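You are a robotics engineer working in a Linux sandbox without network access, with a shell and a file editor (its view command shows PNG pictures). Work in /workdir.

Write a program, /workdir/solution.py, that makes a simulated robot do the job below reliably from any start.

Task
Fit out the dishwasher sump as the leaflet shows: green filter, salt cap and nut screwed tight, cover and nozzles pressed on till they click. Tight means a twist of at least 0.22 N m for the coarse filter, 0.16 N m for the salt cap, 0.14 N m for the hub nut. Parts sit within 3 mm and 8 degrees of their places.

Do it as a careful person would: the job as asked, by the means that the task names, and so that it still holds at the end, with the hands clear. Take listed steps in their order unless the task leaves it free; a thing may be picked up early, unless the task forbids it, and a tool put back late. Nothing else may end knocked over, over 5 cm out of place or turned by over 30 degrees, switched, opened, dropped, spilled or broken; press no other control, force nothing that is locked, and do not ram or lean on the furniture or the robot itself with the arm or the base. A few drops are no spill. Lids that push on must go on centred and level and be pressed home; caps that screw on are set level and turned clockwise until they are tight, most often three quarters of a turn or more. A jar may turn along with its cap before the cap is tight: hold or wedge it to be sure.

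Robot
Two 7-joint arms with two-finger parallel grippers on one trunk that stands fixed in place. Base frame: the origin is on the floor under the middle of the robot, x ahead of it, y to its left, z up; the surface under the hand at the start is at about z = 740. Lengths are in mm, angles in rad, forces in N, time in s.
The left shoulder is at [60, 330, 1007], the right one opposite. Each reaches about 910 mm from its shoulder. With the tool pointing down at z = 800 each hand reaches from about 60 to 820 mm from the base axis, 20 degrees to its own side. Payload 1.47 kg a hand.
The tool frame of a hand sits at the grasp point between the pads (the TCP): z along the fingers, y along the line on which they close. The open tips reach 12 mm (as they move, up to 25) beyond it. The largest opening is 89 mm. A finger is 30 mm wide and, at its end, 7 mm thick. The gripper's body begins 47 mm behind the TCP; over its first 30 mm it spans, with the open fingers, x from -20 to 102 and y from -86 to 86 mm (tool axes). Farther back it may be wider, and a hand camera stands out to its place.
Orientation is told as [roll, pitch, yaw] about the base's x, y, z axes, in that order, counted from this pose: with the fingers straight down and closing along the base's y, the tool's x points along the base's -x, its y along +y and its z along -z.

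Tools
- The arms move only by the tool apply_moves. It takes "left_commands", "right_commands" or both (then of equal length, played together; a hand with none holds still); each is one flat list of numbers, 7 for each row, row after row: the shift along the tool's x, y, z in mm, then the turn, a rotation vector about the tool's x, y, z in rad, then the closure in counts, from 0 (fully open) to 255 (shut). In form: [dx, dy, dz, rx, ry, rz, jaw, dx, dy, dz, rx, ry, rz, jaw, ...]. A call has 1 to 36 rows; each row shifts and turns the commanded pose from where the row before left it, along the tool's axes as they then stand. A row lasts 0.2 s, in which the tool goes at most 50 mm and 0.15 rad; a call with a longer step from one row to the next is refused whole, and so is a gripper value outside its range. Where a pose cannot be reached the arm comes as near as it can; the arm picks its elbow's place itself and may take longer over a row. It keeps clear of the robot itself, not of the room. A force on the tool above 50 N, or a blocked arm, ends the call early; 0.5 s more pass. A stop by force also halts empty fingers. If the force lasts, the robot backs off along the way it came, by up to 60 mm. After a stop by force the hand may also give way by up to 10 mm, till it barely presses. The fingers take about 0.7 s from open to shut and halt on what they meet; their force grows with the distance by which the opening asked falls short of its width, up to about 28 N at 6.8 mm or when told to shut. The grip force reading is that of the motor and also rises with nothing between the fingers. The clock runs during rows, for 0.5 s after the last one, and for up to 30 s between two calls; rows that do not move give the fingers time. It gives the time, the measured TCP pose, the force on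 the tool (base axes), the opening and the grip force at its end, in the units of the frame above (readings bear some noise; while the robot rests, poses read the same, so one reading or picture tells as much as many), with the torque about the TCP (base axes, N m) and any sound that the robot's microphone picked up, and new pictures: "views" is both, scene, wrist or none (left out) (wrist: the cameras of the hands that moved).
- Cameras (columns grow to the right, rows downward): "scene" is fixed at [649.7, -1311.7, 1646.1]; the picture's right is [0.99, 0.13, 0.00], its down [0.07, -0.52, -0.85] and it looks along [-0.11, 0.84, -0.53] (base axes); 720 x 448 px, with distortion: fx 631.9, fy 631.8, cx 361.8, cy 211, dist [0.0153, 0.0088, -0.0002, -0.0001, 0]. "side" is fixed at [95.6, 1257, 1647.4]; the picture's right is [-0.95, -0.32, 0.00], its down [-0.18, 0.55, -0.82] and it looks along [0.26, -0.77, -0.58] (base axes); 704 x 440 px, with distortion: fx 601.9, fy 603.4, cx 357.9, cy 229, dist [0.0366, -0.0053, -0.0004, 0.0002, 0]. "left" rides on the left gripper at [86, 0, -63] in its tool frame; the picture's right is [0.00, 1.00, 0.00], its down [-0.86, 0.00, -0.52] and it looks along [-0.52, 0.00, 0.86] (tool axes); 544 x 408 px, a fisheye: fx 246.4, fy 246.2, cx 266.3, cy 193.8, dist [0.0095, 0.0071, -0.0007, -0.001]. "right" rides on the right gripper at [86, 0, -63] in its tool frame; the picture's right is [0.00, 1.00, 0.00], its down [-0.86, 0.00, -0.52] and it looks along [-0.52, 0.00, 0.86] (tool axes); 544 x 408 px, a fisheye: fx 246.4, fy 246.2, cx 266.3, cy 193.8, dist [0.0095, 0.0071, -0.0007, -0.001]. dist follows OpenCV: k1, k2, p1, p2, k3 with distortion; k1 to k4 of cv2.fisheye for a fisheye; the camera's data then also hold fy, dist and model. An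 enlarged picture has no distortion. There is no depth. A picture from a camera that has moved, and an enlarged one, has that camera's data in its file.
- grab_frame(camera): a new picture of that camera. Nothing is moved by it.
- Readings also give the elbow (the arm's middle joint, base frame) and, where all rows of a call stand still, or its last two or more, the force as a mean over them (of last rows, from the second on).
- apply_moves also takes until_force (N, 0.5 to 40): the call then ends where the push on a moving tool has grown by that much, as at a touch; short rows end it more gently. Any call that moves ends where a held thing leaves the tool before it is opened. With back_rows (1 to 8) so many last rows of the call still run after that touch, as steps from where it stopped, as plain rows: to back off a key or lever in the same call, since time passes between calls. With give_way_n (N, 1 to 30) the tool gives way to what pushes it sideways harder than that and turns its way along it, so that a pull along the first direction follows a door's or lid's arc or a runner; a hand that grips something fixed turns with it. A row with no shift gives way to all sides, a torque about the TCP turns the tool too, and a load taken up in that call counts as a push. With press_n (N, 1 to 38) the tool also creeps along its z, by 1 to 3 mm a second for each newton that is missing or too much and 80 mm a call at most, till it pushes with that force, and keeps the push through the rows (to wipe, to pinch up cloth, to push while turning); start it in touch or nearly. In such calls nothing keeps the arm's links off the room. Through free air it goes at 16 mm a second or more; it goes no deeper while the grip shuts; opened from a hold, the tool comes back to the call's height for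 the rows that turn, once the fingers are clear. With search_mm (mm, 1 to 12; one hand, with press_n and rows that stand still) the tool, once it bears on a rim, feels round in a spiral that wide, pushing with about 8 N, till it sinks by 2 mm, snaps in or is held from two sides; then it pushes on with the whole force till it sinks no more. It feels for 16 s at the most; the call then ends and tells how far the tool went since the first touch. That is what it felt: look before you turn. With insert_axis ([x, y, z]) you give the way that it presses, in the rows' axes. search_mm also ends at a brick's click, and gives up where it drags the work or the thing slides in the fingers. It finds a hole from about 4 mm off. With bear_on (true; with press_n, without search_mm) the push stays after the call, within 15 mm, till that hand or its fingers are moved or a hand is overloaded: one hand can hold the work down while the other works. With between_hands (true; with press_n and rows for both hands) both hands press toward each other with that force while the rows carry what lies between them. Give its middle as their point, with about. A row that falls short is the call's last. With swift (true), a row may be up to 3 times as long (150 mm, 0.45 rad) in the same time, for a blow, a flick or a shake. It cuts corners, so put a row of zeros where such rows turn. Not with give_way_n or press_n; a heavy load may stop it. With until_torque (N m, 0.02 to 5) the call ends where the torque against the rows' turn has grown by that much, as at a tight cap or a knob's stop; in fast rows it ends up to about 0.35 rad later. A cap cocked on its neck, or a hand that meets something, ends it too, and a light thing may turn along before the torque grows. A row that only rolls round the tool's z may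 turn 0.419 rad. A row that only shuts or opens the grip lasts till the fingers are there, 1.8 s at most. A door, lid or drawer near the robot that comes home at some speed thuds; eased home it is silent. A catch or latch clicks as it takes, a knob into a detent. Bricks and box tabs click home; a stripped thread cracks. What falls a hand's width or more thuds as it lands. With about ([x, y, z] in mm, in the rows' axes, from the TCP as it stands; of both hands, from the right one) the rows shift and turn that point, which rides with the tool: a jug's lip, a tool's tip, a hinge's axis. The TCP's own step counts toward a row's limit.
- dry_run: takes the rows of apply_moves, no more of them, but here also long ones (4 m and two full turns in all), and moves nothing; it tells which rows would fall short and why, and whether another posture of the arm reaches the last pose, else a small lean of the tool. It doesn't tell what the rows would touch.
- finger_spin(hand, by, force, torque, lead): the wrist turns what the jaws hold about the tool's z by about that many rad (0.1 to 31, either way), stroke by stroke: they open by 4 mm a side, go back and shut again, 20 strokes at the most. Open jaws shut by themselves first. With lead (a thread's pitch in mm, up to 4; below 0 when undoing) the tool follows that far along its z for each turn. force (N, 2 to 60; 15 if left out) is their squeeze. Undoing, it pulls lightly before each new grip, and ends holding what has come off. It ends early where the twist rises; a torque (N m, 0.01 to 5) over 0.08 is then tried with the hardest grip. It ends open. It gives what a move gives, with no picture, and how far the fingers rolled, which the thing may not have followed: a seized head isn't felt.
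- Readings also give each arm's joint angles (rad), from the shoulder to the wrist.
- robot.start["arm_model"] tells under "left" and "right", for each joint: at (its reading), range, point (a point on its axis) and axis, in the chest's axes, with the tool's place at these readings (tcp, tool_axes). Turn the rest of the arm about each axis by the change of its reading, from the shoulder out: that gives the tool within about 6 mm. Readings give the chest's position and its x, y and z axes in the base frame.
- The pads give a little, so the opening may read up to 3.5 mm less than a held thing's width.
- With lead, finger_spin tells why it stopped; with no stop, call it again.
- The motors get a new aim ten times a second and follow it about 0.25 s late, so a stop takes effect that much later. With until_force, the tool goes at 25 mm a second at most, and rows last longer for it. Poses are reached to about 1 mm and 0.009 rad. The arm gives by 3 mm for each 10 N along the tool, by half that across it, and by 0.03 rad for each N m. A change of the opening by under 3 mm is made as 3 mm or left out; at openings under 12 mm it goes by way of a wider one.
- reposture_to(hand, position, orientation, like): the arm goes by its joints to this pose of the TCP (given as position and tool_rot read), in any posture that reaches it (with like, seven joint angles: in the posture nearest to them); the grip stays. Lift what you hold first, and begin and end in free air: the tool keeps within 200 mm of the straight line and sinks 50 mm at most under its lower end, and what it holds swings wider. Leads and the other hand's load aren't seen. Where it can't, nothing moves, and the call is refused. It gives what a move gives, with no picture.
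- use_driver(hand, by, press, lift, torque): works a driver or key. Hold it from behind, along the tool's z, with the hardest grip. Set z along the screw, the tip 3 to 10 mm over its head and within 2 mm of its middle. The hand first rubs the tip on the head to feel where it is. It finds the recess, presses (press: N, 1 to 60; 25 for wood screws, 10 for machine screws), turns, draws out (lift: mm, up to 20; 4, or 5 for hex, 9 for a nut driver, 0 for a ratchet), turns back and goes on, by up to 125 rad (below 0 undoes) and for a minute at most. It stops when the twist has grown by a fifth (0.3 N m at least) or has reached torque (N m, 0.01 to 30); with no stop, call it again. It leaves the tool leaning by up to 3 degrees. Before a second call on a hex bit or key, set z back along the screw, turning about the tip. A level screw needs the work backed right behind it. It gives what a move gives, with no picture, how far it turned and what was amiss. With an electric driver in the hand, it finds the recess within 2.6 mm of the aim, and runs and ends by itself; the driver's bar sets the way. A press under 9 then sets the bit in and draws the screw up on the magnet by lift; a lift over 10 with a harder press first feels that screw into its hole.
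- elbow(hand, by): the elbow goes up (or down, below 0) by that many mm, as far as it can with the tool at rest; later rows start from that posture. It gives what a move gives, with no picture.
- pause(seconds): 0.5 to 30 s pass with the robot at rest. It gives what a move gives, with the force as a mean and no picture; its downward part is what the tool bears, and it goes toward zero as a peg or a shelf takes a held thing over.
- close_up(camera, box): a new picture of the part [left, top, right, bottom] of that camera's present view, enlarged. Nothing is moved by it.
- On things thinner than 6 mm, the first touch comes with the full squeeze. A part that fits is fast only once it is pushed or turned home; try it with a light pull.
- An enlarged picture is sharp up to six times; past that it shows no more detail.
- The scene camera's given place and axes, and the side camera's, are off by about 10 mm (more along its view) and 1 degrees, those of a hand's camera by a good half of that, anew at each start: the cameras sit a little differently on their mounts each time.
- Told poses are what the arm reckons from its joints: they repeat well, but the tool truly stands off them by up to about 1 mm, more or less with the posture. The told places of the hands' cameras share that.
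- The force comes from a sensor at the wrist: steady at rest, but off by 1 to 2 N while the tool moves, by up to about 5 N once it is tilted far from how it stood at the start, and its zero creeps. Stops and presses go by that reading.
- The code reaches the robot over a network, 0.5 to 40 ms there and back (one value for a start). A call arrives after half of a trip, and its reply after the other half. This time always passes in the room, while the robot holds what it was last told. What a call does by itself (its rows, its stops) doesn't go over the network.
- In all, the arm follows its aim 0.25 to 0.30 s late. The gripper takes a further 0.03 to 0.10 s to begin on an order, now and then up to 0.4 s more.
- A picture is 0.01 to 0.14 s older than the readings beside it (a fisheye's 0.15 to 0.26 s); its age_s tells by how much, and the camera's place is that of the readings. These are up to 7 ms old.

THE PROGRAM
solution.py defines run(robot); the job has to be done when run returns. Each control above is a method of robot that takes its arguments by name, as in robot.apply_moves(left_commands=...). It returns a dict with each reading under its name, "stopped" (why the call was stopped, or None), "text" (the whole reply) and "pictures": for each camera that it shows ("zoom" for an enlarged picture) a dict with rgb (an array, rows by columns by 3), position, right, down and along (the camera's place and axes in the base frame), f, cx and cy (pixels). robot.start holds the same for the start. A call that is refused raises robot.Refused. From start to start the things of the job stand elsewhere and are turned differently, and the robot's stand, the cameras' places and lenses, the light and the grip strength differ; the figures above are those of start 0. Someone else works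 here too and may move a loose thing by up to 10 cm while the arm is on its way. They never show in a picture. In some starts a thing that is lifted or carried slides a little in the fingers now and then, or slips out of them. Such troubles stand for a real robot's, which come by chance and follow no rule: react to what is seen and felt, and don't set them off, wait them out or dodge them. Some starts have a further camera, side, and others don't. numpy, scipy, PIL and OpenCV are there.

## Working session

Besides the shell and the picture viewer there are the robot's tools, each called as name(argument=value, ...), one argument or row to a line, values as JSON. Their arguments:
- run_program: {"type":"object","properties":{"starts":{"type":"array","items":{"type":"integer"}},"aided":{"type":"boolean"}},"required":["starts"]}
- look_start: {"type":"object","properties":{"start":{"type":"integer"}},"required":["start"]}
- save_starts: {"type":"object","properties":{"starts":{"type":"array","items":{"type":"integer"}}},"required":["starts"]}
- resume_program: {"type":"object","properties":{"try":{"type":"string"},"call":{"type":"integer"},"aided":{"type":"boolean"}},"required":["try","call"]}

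Start 0 reads:
time: 0.0
left_position: [372.1, 276.2, 1078.6]
left_tool_rot: [0.002, -0.002, 0.002]
left_ft_force: [0.0, 0.0, 0.0]
left_torque: [0.0, 0.0, 0.0]
left_gripper_width: 88.7
left_grip_force: 0.1
left_joint angles: [1.393, -0.908, -0.74, 2.182, -0.567, 1.695, -2.339]
left_elbow: [57.9, 540.2, 1217.9]
right_position: [386.4, -64.6, 1053.5]
right_tool_rot: [0.0, 0.0, 0.0]
right_ft_force: [0.0, 0.0, 0.0]
right_torque: [0.0, 0.0, 0.0]
right_gripper_width: 88.7
right_grip_force: 0.2
right_joint angles: [0.654, -0.201, 0.026, 2.005, 0.003, 1.335, -2.463]
right_elbow: [54.1, -333.2, 1305.1]
chest position: [-0.0, 0.1, 1007.0]
chest axes: [[1.0, 0.0, 0.0], [0.0, 1.0, 0.0], [0.0, 0.0, 1.0]]
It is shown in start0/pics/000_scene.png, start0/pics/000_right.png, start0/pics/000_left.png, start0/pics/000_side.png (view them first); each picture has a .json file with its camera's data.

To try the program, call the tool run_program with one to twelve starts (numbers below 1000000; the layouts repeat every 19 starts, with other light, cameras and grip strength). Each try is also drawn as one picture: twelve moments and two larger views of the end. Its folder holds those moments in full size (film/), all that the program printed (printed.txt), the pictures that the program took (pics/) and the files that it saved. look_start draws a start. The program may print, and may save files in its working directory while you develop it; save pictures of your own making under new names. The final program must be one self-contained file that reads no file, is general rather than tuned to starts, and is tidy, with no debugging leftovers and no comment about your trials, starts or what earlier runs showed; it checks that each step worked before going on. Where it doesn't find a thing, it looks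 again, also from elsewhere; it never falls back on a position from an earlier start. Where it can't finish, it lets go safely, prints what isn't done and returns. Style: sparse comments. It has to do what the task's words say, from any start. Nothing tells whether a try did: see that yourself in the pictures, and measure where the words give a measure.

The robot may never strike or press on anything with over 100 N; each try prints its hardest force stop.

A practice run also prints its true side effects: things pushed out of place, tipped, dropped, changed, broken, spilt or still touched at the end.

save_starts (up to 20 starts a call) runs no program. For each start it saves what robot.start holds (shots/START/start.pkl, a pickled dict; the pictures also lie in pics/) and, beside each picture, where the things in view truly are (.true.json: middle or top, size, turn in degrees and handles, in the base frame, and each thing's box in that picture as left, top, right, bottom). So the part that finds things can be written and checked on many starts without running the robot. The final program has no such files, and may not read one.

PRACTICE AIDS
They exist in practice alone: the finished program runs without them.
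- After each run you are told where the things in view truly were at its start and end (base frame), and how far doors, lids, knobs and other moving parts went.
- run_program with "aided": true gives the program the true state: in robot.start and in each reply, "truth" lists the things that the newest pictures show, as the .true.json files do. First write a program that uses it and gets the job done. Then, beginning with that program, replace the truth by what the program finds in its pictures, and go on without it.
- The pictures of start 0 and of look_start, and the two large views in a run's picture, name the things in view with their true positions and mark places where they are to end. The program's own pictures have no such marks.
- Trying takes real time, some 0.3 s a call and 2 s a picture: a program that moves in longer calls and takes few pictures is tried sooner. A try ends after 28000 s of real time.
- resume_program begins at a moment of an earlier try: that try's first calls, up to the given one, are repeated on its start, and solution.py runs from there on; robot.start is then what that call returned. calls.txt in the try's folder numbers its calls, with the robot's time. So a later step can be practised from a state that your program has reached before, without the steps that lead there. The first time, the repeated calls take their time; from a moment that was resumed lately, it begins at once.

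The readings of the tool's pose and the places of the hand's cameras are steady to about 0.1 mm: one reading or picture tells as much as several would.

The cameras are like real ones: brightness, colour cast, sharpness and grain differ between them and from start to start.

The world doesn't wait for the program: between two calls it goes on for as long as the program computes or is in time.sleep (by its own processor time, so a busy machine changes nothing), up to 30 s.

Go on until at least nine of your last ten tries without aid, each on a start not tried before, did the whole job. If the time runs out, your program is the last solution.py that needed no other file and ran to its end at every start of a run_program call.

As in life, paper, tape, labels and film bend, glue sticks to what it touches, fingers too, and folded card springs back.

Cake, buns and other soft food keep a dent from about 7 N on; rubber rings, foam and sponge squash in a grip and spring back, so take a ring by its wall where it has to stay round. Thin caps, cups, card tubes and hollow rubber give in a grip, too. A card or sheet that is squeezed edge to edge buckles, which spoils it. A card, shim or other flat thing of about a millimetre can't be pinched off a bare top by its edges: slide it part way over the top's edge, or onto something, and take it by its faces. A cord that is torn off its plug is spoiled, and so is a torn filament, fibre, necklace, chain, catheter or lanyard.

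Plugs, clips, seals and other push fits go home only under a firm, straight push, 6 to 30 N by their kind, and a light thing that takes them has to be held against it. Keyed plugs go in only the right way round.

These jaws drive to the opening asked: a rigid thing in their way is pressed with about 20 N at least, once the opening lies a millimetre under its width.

```bash
cd /workdir; ls -laR . | head -50; for f in start0/pics/*.json; do echo $f; cat $f; echo; done; nproc; free -g; python3 -V; pip list 2>/dev/null
```

```text
.:
total 16
drwxr-xr-x  4 agent agent 4096 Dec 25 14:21 .
drwxr-xr-x 22 root  root  4096 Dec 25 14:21 ..
drwxr-xr-x  2 agent agent 4096 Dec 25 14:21 pics
drwxr-xr-x  3 agent agent 4096 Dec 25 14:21 start0

./pics:
total 8
drwxr-xr-x 2 agent agent 4096 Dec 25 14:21 .
drwxr-xr-x 4 agent agent 4096 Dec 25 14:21 ..

./start0:
total 12
drwxr-xr-x 3 agent agent 4096 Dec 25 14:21 .
drwxr-xr-x 4 agent agent 4096 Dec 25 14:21 ..
drwxr-xr-x 2 agent agent 4096 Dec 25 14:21 pics

./start0/pics:
total 1560
drwxr-xr-x 2 agent agent   4096 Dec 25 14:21 .
drwxr-xr-x 3 agent agent   4096 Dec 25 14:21 ..
-rw-r--r-- 1 agent agent    269 Jan  1  1970 000_left.json
-rw-r--r-- 1 agent agent 324482 Jan  1  1970 000_left.png
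-rw-r--r-- 1 agent agent    266 Jan  1  1970 000_right.json
-rw-r--r-- 1 agent agent 303887 Jan  1  1970 000_right.png
-rw-r--r-- 1 agent agent    275 Jan  1  1970 000_scene.json
-rw-r--r-- 1 agent agent 488960 Jan  1  1970 000_scene.png
-rw-r--r-- 1 agent agent    274 Jan  1  1970 000_side.json
-rw-r--r-- 1 agent agent 446343 Jan  1  1970 000_side.png
start0/pics/000_left.json
{"position": [286.3, 276.8, 1141.9], "right": [-0.0021, 1.0, 0.0016], "down": [0.8549, 0.0009, 0.5187], "along": [0.5187, 0.0025, -0.8549], "f": 246.4, "cx": 266.3, "cy": 193.8, "fy": 246.2, "dist": [0.0095, 0.0071, -0.0007, -0.001], "model": "fisheye", "age_s": 0.234}
start0/pics/000_right.json
{"position": [298.7, -63.8, 1117.2], "right": [0.0002, 1.0, -0.0], "down": [0.8554, -0.0002, 0.518], "along": [0.518, -0.0001, -0.8554], "f": 246.4, "cx": 266.3, "cy": 193.8, "fy": 246.2, "dist": [0.0095, 0.0071, -0.0007, -0.001], "model": "fisheye", "age_s": 0.213}
start0/pics/000_scene.json
{"position": [649.7, -1311.7, 1646.1], "right": [0.9914, 0.1305, 0.0], "down": [0.0686, -0.5214, -0.8506], "along": [-0.111, 0.8433, -0.5259], "f": 631.9, "cx": 361.8, "cy": 211.0, "fy": 631.8, "dist": [0.0153, 0.0088, -0.0002, -0.0001, 0], "model": "radial", "age_s": 0.026}
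start0/pics/000_side.json
{"position": [95.6, 1257.0, 1647.4], "right": [-0.9484, -0.317, 0.0], "down": [-0.1832, 0.5481, -0.8161], "along": [0.2587, -0.774, -0.5779], "f": 601.9, "cx": 357.9, "cy": 229.0, "fy": 603.4, "dist": [0.0366, -0.0053, -0.0004, 0.0002, 0], "model": "radial", "age_s": 0.028}
2
               total        used        free      shared  buff/cache   available
Mem:               3           0           3           0           0           3
Swap:              0           0           0
Python 3.13.15
```

View /workdir/start0/pics/000_scene.png

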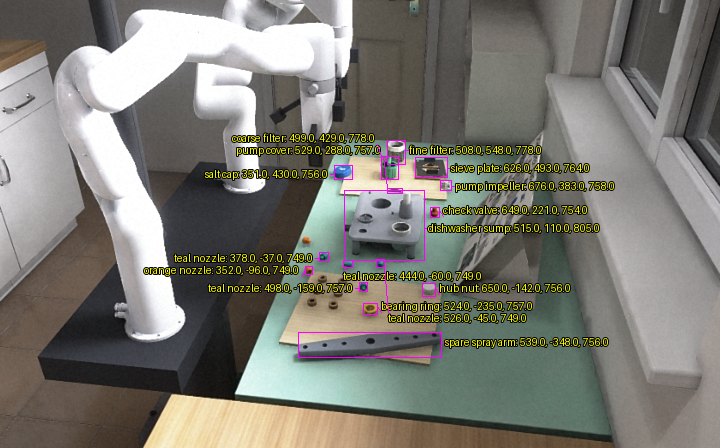

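View /workdir/start0/pics/000_right.png

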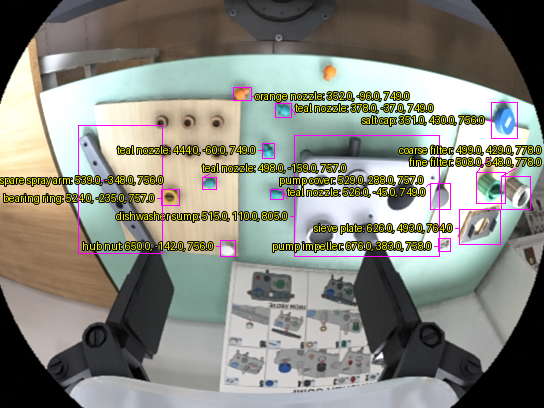

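View /workdir/start0/pics/000_left.png

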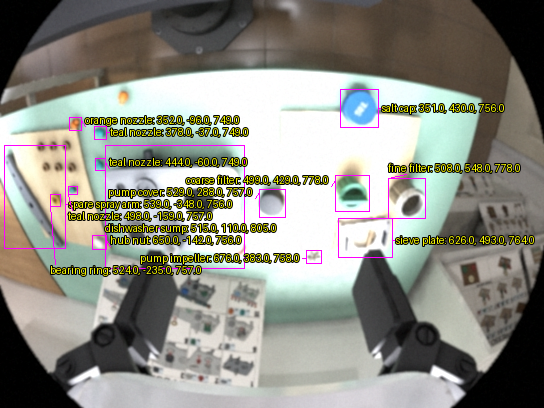

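View /workdir/start0/pics/000_side.png

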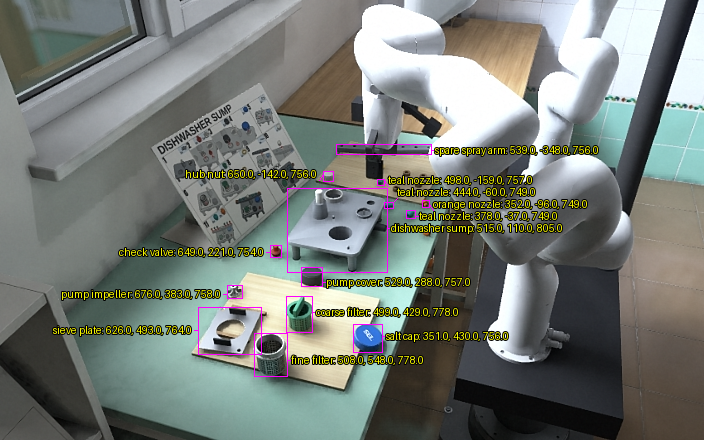

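save_starts(
  starts=[0,1,2,3,4,5,6,7,8,9,10,11,12,13,14,15,16,17,18],
)

```text
shots/0: start.pkl, pics/000_scene.true.json, pics/000_right.true.json, pics/000_left.true.json, pics/000_side.true.json
shots/1: start.pkl, pics/000_scene.true.json, pics/000_right.true.json, pics/000_left.true.json, pics/000_side.true.json
shots/2: start.pkl, pics/000_scene.true.json, pics/000_right.true.json, pics/000_left.true.json, pics/000_side.true.json
shots/3: start.pkl, pics/000_scene.true.json, pics/000_right.true.json, pics/000_left.true.json, pics/000_side.true.json
shots/4: start.pkl, pics/000_scene.true.json, pics/000_right.true.json, pics/000_left.true.json, pics/000_side.true.json
shots/5: start.pkl, pics/000_scene.true.json, pics/000_right.true.json, pics/000_left.true.json, pics/000_side.true.json
shots/6: start.pkl, pics/000_scene.true.json, pics/000_right.true.json, pics/000_left.true.json, pics/000_side.true.json
shots/7: start.pkl, pics/000_scene.true.json, pics/000_right.true.json, pics/000_left.true.json, pics/000_side.true.json
shots/8: start.pkl, pics/000_scene.true.json, pics/000_right.true.json, pics/000_left.true.json, pics/000_side.true.json
shots/9: start.pkl, pics/000_scene.true.json, pics/000_right.true.json, pics/000_left.true.json, pics/000_side.true.json
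shots/10: start.pkl, pics/000_scene.true.json, pics/000_right.true.json, pics/000_left.true.json, pics/000_side.true.json
shots/11: start.pkl, pics/000_scene.true.json, pics/000_right.true.json, pics/000_left.true.json, pics/000_side.true.json
shots/12: start.pkl, pics/000_scene.true.json, pics/000_right.true.json, pics/000_left.true.json, pics/000_side.true.json
shots/13: start.pkl, pics/000_scene.true.json, pics/000_right.true.json, pics/000_left.true.json, pics/000_side.true.json
shots/14: start.pkl, pics/000_scene.true.json, pics/000_right.true.json, pics/000_left.true.json, pics/000_side.true.json
shots/15: start.pkl, pics/000_scene.true.json, pics/000_right.true.json, pics/000_left.true.json, pics/000_side.true.json
shots/16: start.pkl, pics/000_scene.true.json, pics/000_right.true.json, pics/000_left.true.json, pics/000_side.true.json
shots/17: start.pkl, pics/000_scene.true.json, pics/000_right.true.json, pics/000_left.true.json, pics/000_side.true.json
shots/18: start.pkl, pics/000_scene.true.json, pics/000_right.true.json, pics/000_left.true.json, pics/000_side.true.json
```

```bash
cd /workdir; python3 -c "
import numpy, scipy, cv2, PIL
print(numpy.__version__, scipy.__version__, cv2.__version__, PIL.__version__)
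"; ls shots | head; ls -R shots/0; python3 -c "import matplotlib; print(matplotlib.__version__)"; python3 -c "import sklearn"; python3 -c "import torch"; which gcc g++
```

```text
2.3.5 1.16.1 4.12.0 12.3.0
0
1
10
11
12
13
14
15
16
17
shots/0:
pics
start.pkl

shots/0/pics:
000_left.json
000_left.png
000_left.true.json
000_right.json
000_right.png
000_right.true.json
000_scene.json
000_scene.png
000_scene.true.json
000_side.json
000_side.png
000_side.true.jsonTraceback (most recent call last):
  File "<string>", line 1, in <module>
    import matplotlib; print(matplotlib.__version__)
    ^^^^^^^^^^^^^^^^^
ModuleNotFoundError: No module named 'matplotlib'
Traceback (most recent call last):
  File "<string>", line 1, in <module>
    import sklearn
ModuleNotFoundError: No module named 'sklearn'
Traceback (most recent call last):
  File "<string>", line 1, in <module>
    import torch
ModuleNotFoundError: No module named 'torch'
which: no gcc in (/usr/local/sbin:/usr/local/bin:/usr/sbin:/usr/bin:/sbin:/bin)
which: no g++ in (/usr/local/sbin:/usr/local/bin:/usr/sbin:/usr/bin:/sbin:/bin)
```

```bash
cd /workdir; cat shots/0/pics/000_scene.true.json; echo; python3 -c "
import pickle
s=pickle.load(open('shots/0/start.pkl','rb'))
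for k,v in s.items():
    if k=='pictures':
        for c,p in v.items(): print(c,{a:(b if a!='rgb' else b.shape) for a,b in p.items()})
    else: print(k,':',v)
"
```

```text
{"time_s": 0.0, "things": [{"name": "dishwasher sump", "centre": [515.0, 110.0, 805.0], "size": [246.0, 200.0, 131.0], "yaw": -90.0, "tilt": 0, "foot_top_z": [740.0, 871.0], "box": [344, 190, 424, 260]}, {"name": "pump impeller", "centre": [676.0, 383.0, 758.0], "size": [32.0, 32.0, 20.0], "yaw": 147.0, "tilt": 0, "foot_top_z": [748.0, 768.0], "box": [440, 180, 451, 190]}, {"name": "check valve", "centre": [649.0, 221.0, 754.0], "size": [26.0, 26.0, 28.0], "yaw": 51.0, "tilt": 0, "foot_top_z": [740.0, 768.0], "box": [430, 207, 439, 217]}, {"name": "sieve plate", "centre": [626.0, 493.0, 764.0], "size": [120.0, 92.0, 18.0], "yaw": -82.0, "tilt": 0, "foot_top_z": [755.0, 773.0], "box": [415, 157, 447, 177]}, {"name": "fine filter", "centre": [508.0, 548.0, 778.0], "size": [62.0, 62.0, 60.0], "yaw": -13.0, "tilt": 0, "foot_top_z": [748.0, 808.0], "box": [387, 140, 405, 164]}, {"name": "bearing ring", "centre": [524.0, -235.0, 757.0], "size": [32.0, 32.0, 5.0], "yaw": -94.0, "tilt": 0, "foot_top_z": [755.0, 760.0], "box": [363, 303, 377, 314]}, {"name": "spare spray arm", "centre": [539.0, -348.0, 756.0], "size": [298.0, 45.0, 16.0], "yaw": 16.0, "tilt": 0, "foot_top_z": [748.0, 764.0], "box": [298, 332, 441, 357]}, {"name": "pump cover", "centre": [529.0, 288.0, 757.0], "size": [47.0, 47.0, 25.0], "yaw": 19.0, "tilt": 12, "foot_top_z": [739.0, 776.0], "box": [387, 188, 402, 193]}, {"name": "coarse filter", "centre": [499.0, 429.0, 778.0], "size": [55.0, 55.0, 60.0], "yaw": -89.0, "tilt": 0, "foot_top_z": [748.0, 808.0], "box": [381, 156, 398, 179]}, {"name": "salt cap", "centre": [351.0, 430.0, 756.0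], "size": [57.0, 57.0, 18.0], "yaw": 144.0, "tilt": 14, "foot_top_z": [737.0, 774.0], "box": [334, 165, 352, 179]}, {"name": "hub nut", "centre": [650.0, -142.0, 756.0], "size": [30.0, 30.0, 17.0], "yaw": -112.0, "tilt": 0, "foot_top_z": [748.0, 765.0], "box": [422, 283, 435, 296]}, {"name": "orange nozzle", "centre": [352.0, -96.0, 749.0], "size": [18.0, 18.0, 22.0], "yaw": 29.0, "tilt": 90, "foot_top_z": [737.0, 761.0], "box": [305, 266, 312, 274]}, {"name": "teal nozzle", "centre": [444.0, -60.0, 749.0], "size": [18.0, 18.0, 22.0], "yaw": 103.0, "tilt": 90, "foot_top_z": [738.0, 760.0], "box": [343, 260, 352, 267]}, {"name": "teal nozzle", "centre": [526.0, -45.0, 749.0], "size": [18.0, 18.0, 22.0], "yaw": -3.0, "tilt": 90, "foot_top_z": [739.0, 759.0], "box": [376, 259, 384, 267]}, {"name": "teal nozzle", "centre": [498.0, -159.0, 757.0], "size": [18.0, 18.0, 22.0], "yaw": -150.0, "tilt": 90, "foot_top_z": [748.0, 766.0], "box": [359, 282, 367, 291]}, {"name": "teal nozzle", "centre": [378.0, -37.0, 749.0], "size": [18.0, 18.0, 22.0], "yaw": 153.0, "tilt": 90, "foot_top_z": [738.0, 760.0], "box": [319, 252, 328, 261]}]}
stopped : None
text : time: 0.0
left_position: [372.1, 276.2, 1078.6]
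left_tool_rot: [0.002, -0.002, 0.002]
left_ft_force: [0.0, 0.0, 0.0]
left_torque: [0.0, 0.0, 0.0]
left_gripper_width: 88.7
left_grip_force: 0.1
left_joint angles: [1.393, -0.908, -0.74, 2.182, -0.567, 1.695, -2.339]
left_elbow: [57.9, 540.2, 1217.9]
right_position: [386.4, -64.6, 1053.5]
right_tool_rot: [0.0, 0.0, 0.0]
right_ft_force: [0.0, 0.0, 0.0]
right_torque: [0.0, 0.0, 0.0]
right_gripper_width: 88.7
right_grip_force: 0.2
right_joint angles: [0.654, -0.201, 0.026, 2.005, 0.003, 1.335, -2.463]
right_elbow: [54.1, -333.2, 1305.1]
chest position: [-0.0, 0.1, 1007.0]
chest axes: [[1.0, 0.0, 0.0], [0.0, 1.0, 0.0], [0.0, 0.0, 1.0]]
time : 0.0
left_position : [372.1, 276.2, 1078.6]
left_tool_rot : [0.002, -0.002, 0.002]
left_ft_force : [0.0, 0.0, 0.0]
left_torque : [0.0, 0.0, 0.0]
left_gripper_width : 88.7
left_grip_force : 0.1
left_joint angles : [1.393, -0.908, -0.74, 2.182, -0.567, 1.695, -2.339]
left_elbow : [57.9, 540.2, 1217.9]
right_position : [386.4, -64.6, 1053.5]
right_tool_rot : [0.0, 0.0, 0.0]
right_ft_force : [0.0, 0.0, 0.0]
right_torque : [0.0, 0.0, 0.0]
right_gripper_width : 88.7
right_grip_force : 0.2
right_joint angles : [0.654, -0.201, 0.026, 2.005, 0.003, 1.335, -2.463]
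right_elbow : [54.1, -333.2, 1305.1]
chest position : [-0.0, 0.1, 1007.0]
chest axes : [[1.0, 0.0, 0.0], [0.0, 1.0, 0.0], [0.0, 0.0, 1.0]]
scene {'position': array([  649.7, -1311.7,  1646.1]), 'right': array([0.9914, 0.1305, 0.    ]), 'down': array([ 0.0686, -0.5214, -0.8506]), 'along': array([-0.111 ,  0.8433, -0.5259]), 'f': 631.9, 'cx': 361.8, 'cy': 211.0, 'fy': 631.8, 'dist': array([ 0.0153,  0.0088, -0.0002, -0.0001,  0.    ]), 'model': 'radial', 'age_s': 0.026, 'rgb': (448, 720, 3)}
right {'position': array([ 298.7,  -63.8, 1117.2]), 'right': array([ 2.e-04,  1.e+00, -0.e+00]), 'down': array([ 8.554e-01, -2.000e-04,  5.180e-01]), 'along': array([ 5.180e-01, -1.000e-04, -8.554e-01]), 'f': 246.4, 'cx': 266.3, 'cy': 193.8, 'fy': 246.2, 'dist': array([ 0.0095,  0.0071, -0.0007, -0.001 ]), 'model': 'fisheye', 'age_s': 0.213, 'rgb': (408, 544, 3)}
left {'position': array([ 286.3,  276.8, 1141.9]), 'right': array([-0.0021,  1.    ,  0.0016]), 'down': array([0.8549, 0.0009, 0.5187]), 'along': array([ 0.5187,  0.0025, -0.8549]), 'f': 246.4, 'cx': 266.3, 'cy': 193.8, 'fy': 246.2, 'dist': array([ 0.0095,  0.0071, -0.0007, -0.001 ]), 'model': 'fisheye', 'age_s': 0.234, 'rgb': (408, 544, 3)}
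side {'position': array([  95.6, 1257. , 1647.4]), 'right': array([-0.9484, -0.317 ,  0.    ]), 'down': array([-0.1832,  0.5481, -0.8161]), 'along': array([ 0.2587, -0.774 , -0.5779]), 'f': 601.9, 'cx': 357.9, 'cy': 229.0, 'fy': 603.4, 'dist': array([ 0.0366, -0.0053, -0.0004,  0.0002,  0.    ]), 'model': 'radial', 'age_s': 0.028, 'rgb': (440, 704, 3)}
arm_model : {'left': {'at': [1.39347, -0.90827, -0.74072, 2.18114, -0.56793, 1.69489, -2.33822], 'range': [[-3.05433, 3.05433], [-2.02458, 2.05949], [-3.05433, 3.05433], [-0.05236, 3.15905], [-3.05433, 3.05433], [-1.65806, 3.10669], [-3.05433, 3.05433]], 'point': [[60.0, 330.0, 0.0], [60.0, 330.0, 0.0], [19.3, 557.4, 180.2], [58.3, 540.2, 210.8], [318.8, 330.6, 318.3], [318.8, 330.6, 318.3], [371.8, 276.1, 221.3]], 'axis': [[0.0, 0.0, -1.0], [0.9843, 0.1764, 0.0], [0.1391, -0.7761, -0.6151], [0.6532, 0.5387, -0.5321], [-0.6897, 0.7134, -0.1243], [0.7188, 0.6952, 0.0019], [-0.0018, -0.0009, 1.0]], 'slides': [False, False, False, False, False, False, False], 'tcp': [372.1, 276.2, 71.5], 'tool_axes': [[-1.0, -0.0014, -0.0018], [-0.0014, 1.0, 0.0009], [0.0018, 0.0009, -1.0]]}, 'right': {'at': [0.65467, -0.20001, 0.02583, 2.00591, 0.00419, 1.3357, -2.46179], 'range': [[-3.05433, 3.05433], [-2.02458, 2.05949], [-3.05433, 3.05433], [-0.05236, 3.15905], [-3.05433, 3.05433], [-1.65806, 3.10669], [-3.05433, 3.05433]], 'point': [[60.0, -330.0, 0.0], [60.0, -330.0, 0.0], [13.8, -365.5, 287.2], [53.8, -333.1, 297.6], [326.8, -112.3, 293.2], [326.8, -112.3, 293.2], [386.1, -64.7, 196.2]], 'axis': [[0.0, 0.0, 1.0], [-0.6089, 0.7933, 0.0], [-0.1577, -0.121, 0.98], [-0.6287, 0.7776, -0.0051], [0.757, 0.6105, -0.2329], [-0.628, 0.7782, -0.0011], [0.0008, -0.0008, -1.0]], 'slides': [False, False, False, False, False, False, False], 'tcp': [386.2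, -64.8, 46.4], 'tool_axes': [[-1.0, 0.0008, -0.0008], [0.0008, 1.0, -0.0008], [0.0008, -0.0008, -1.0]]}}
```

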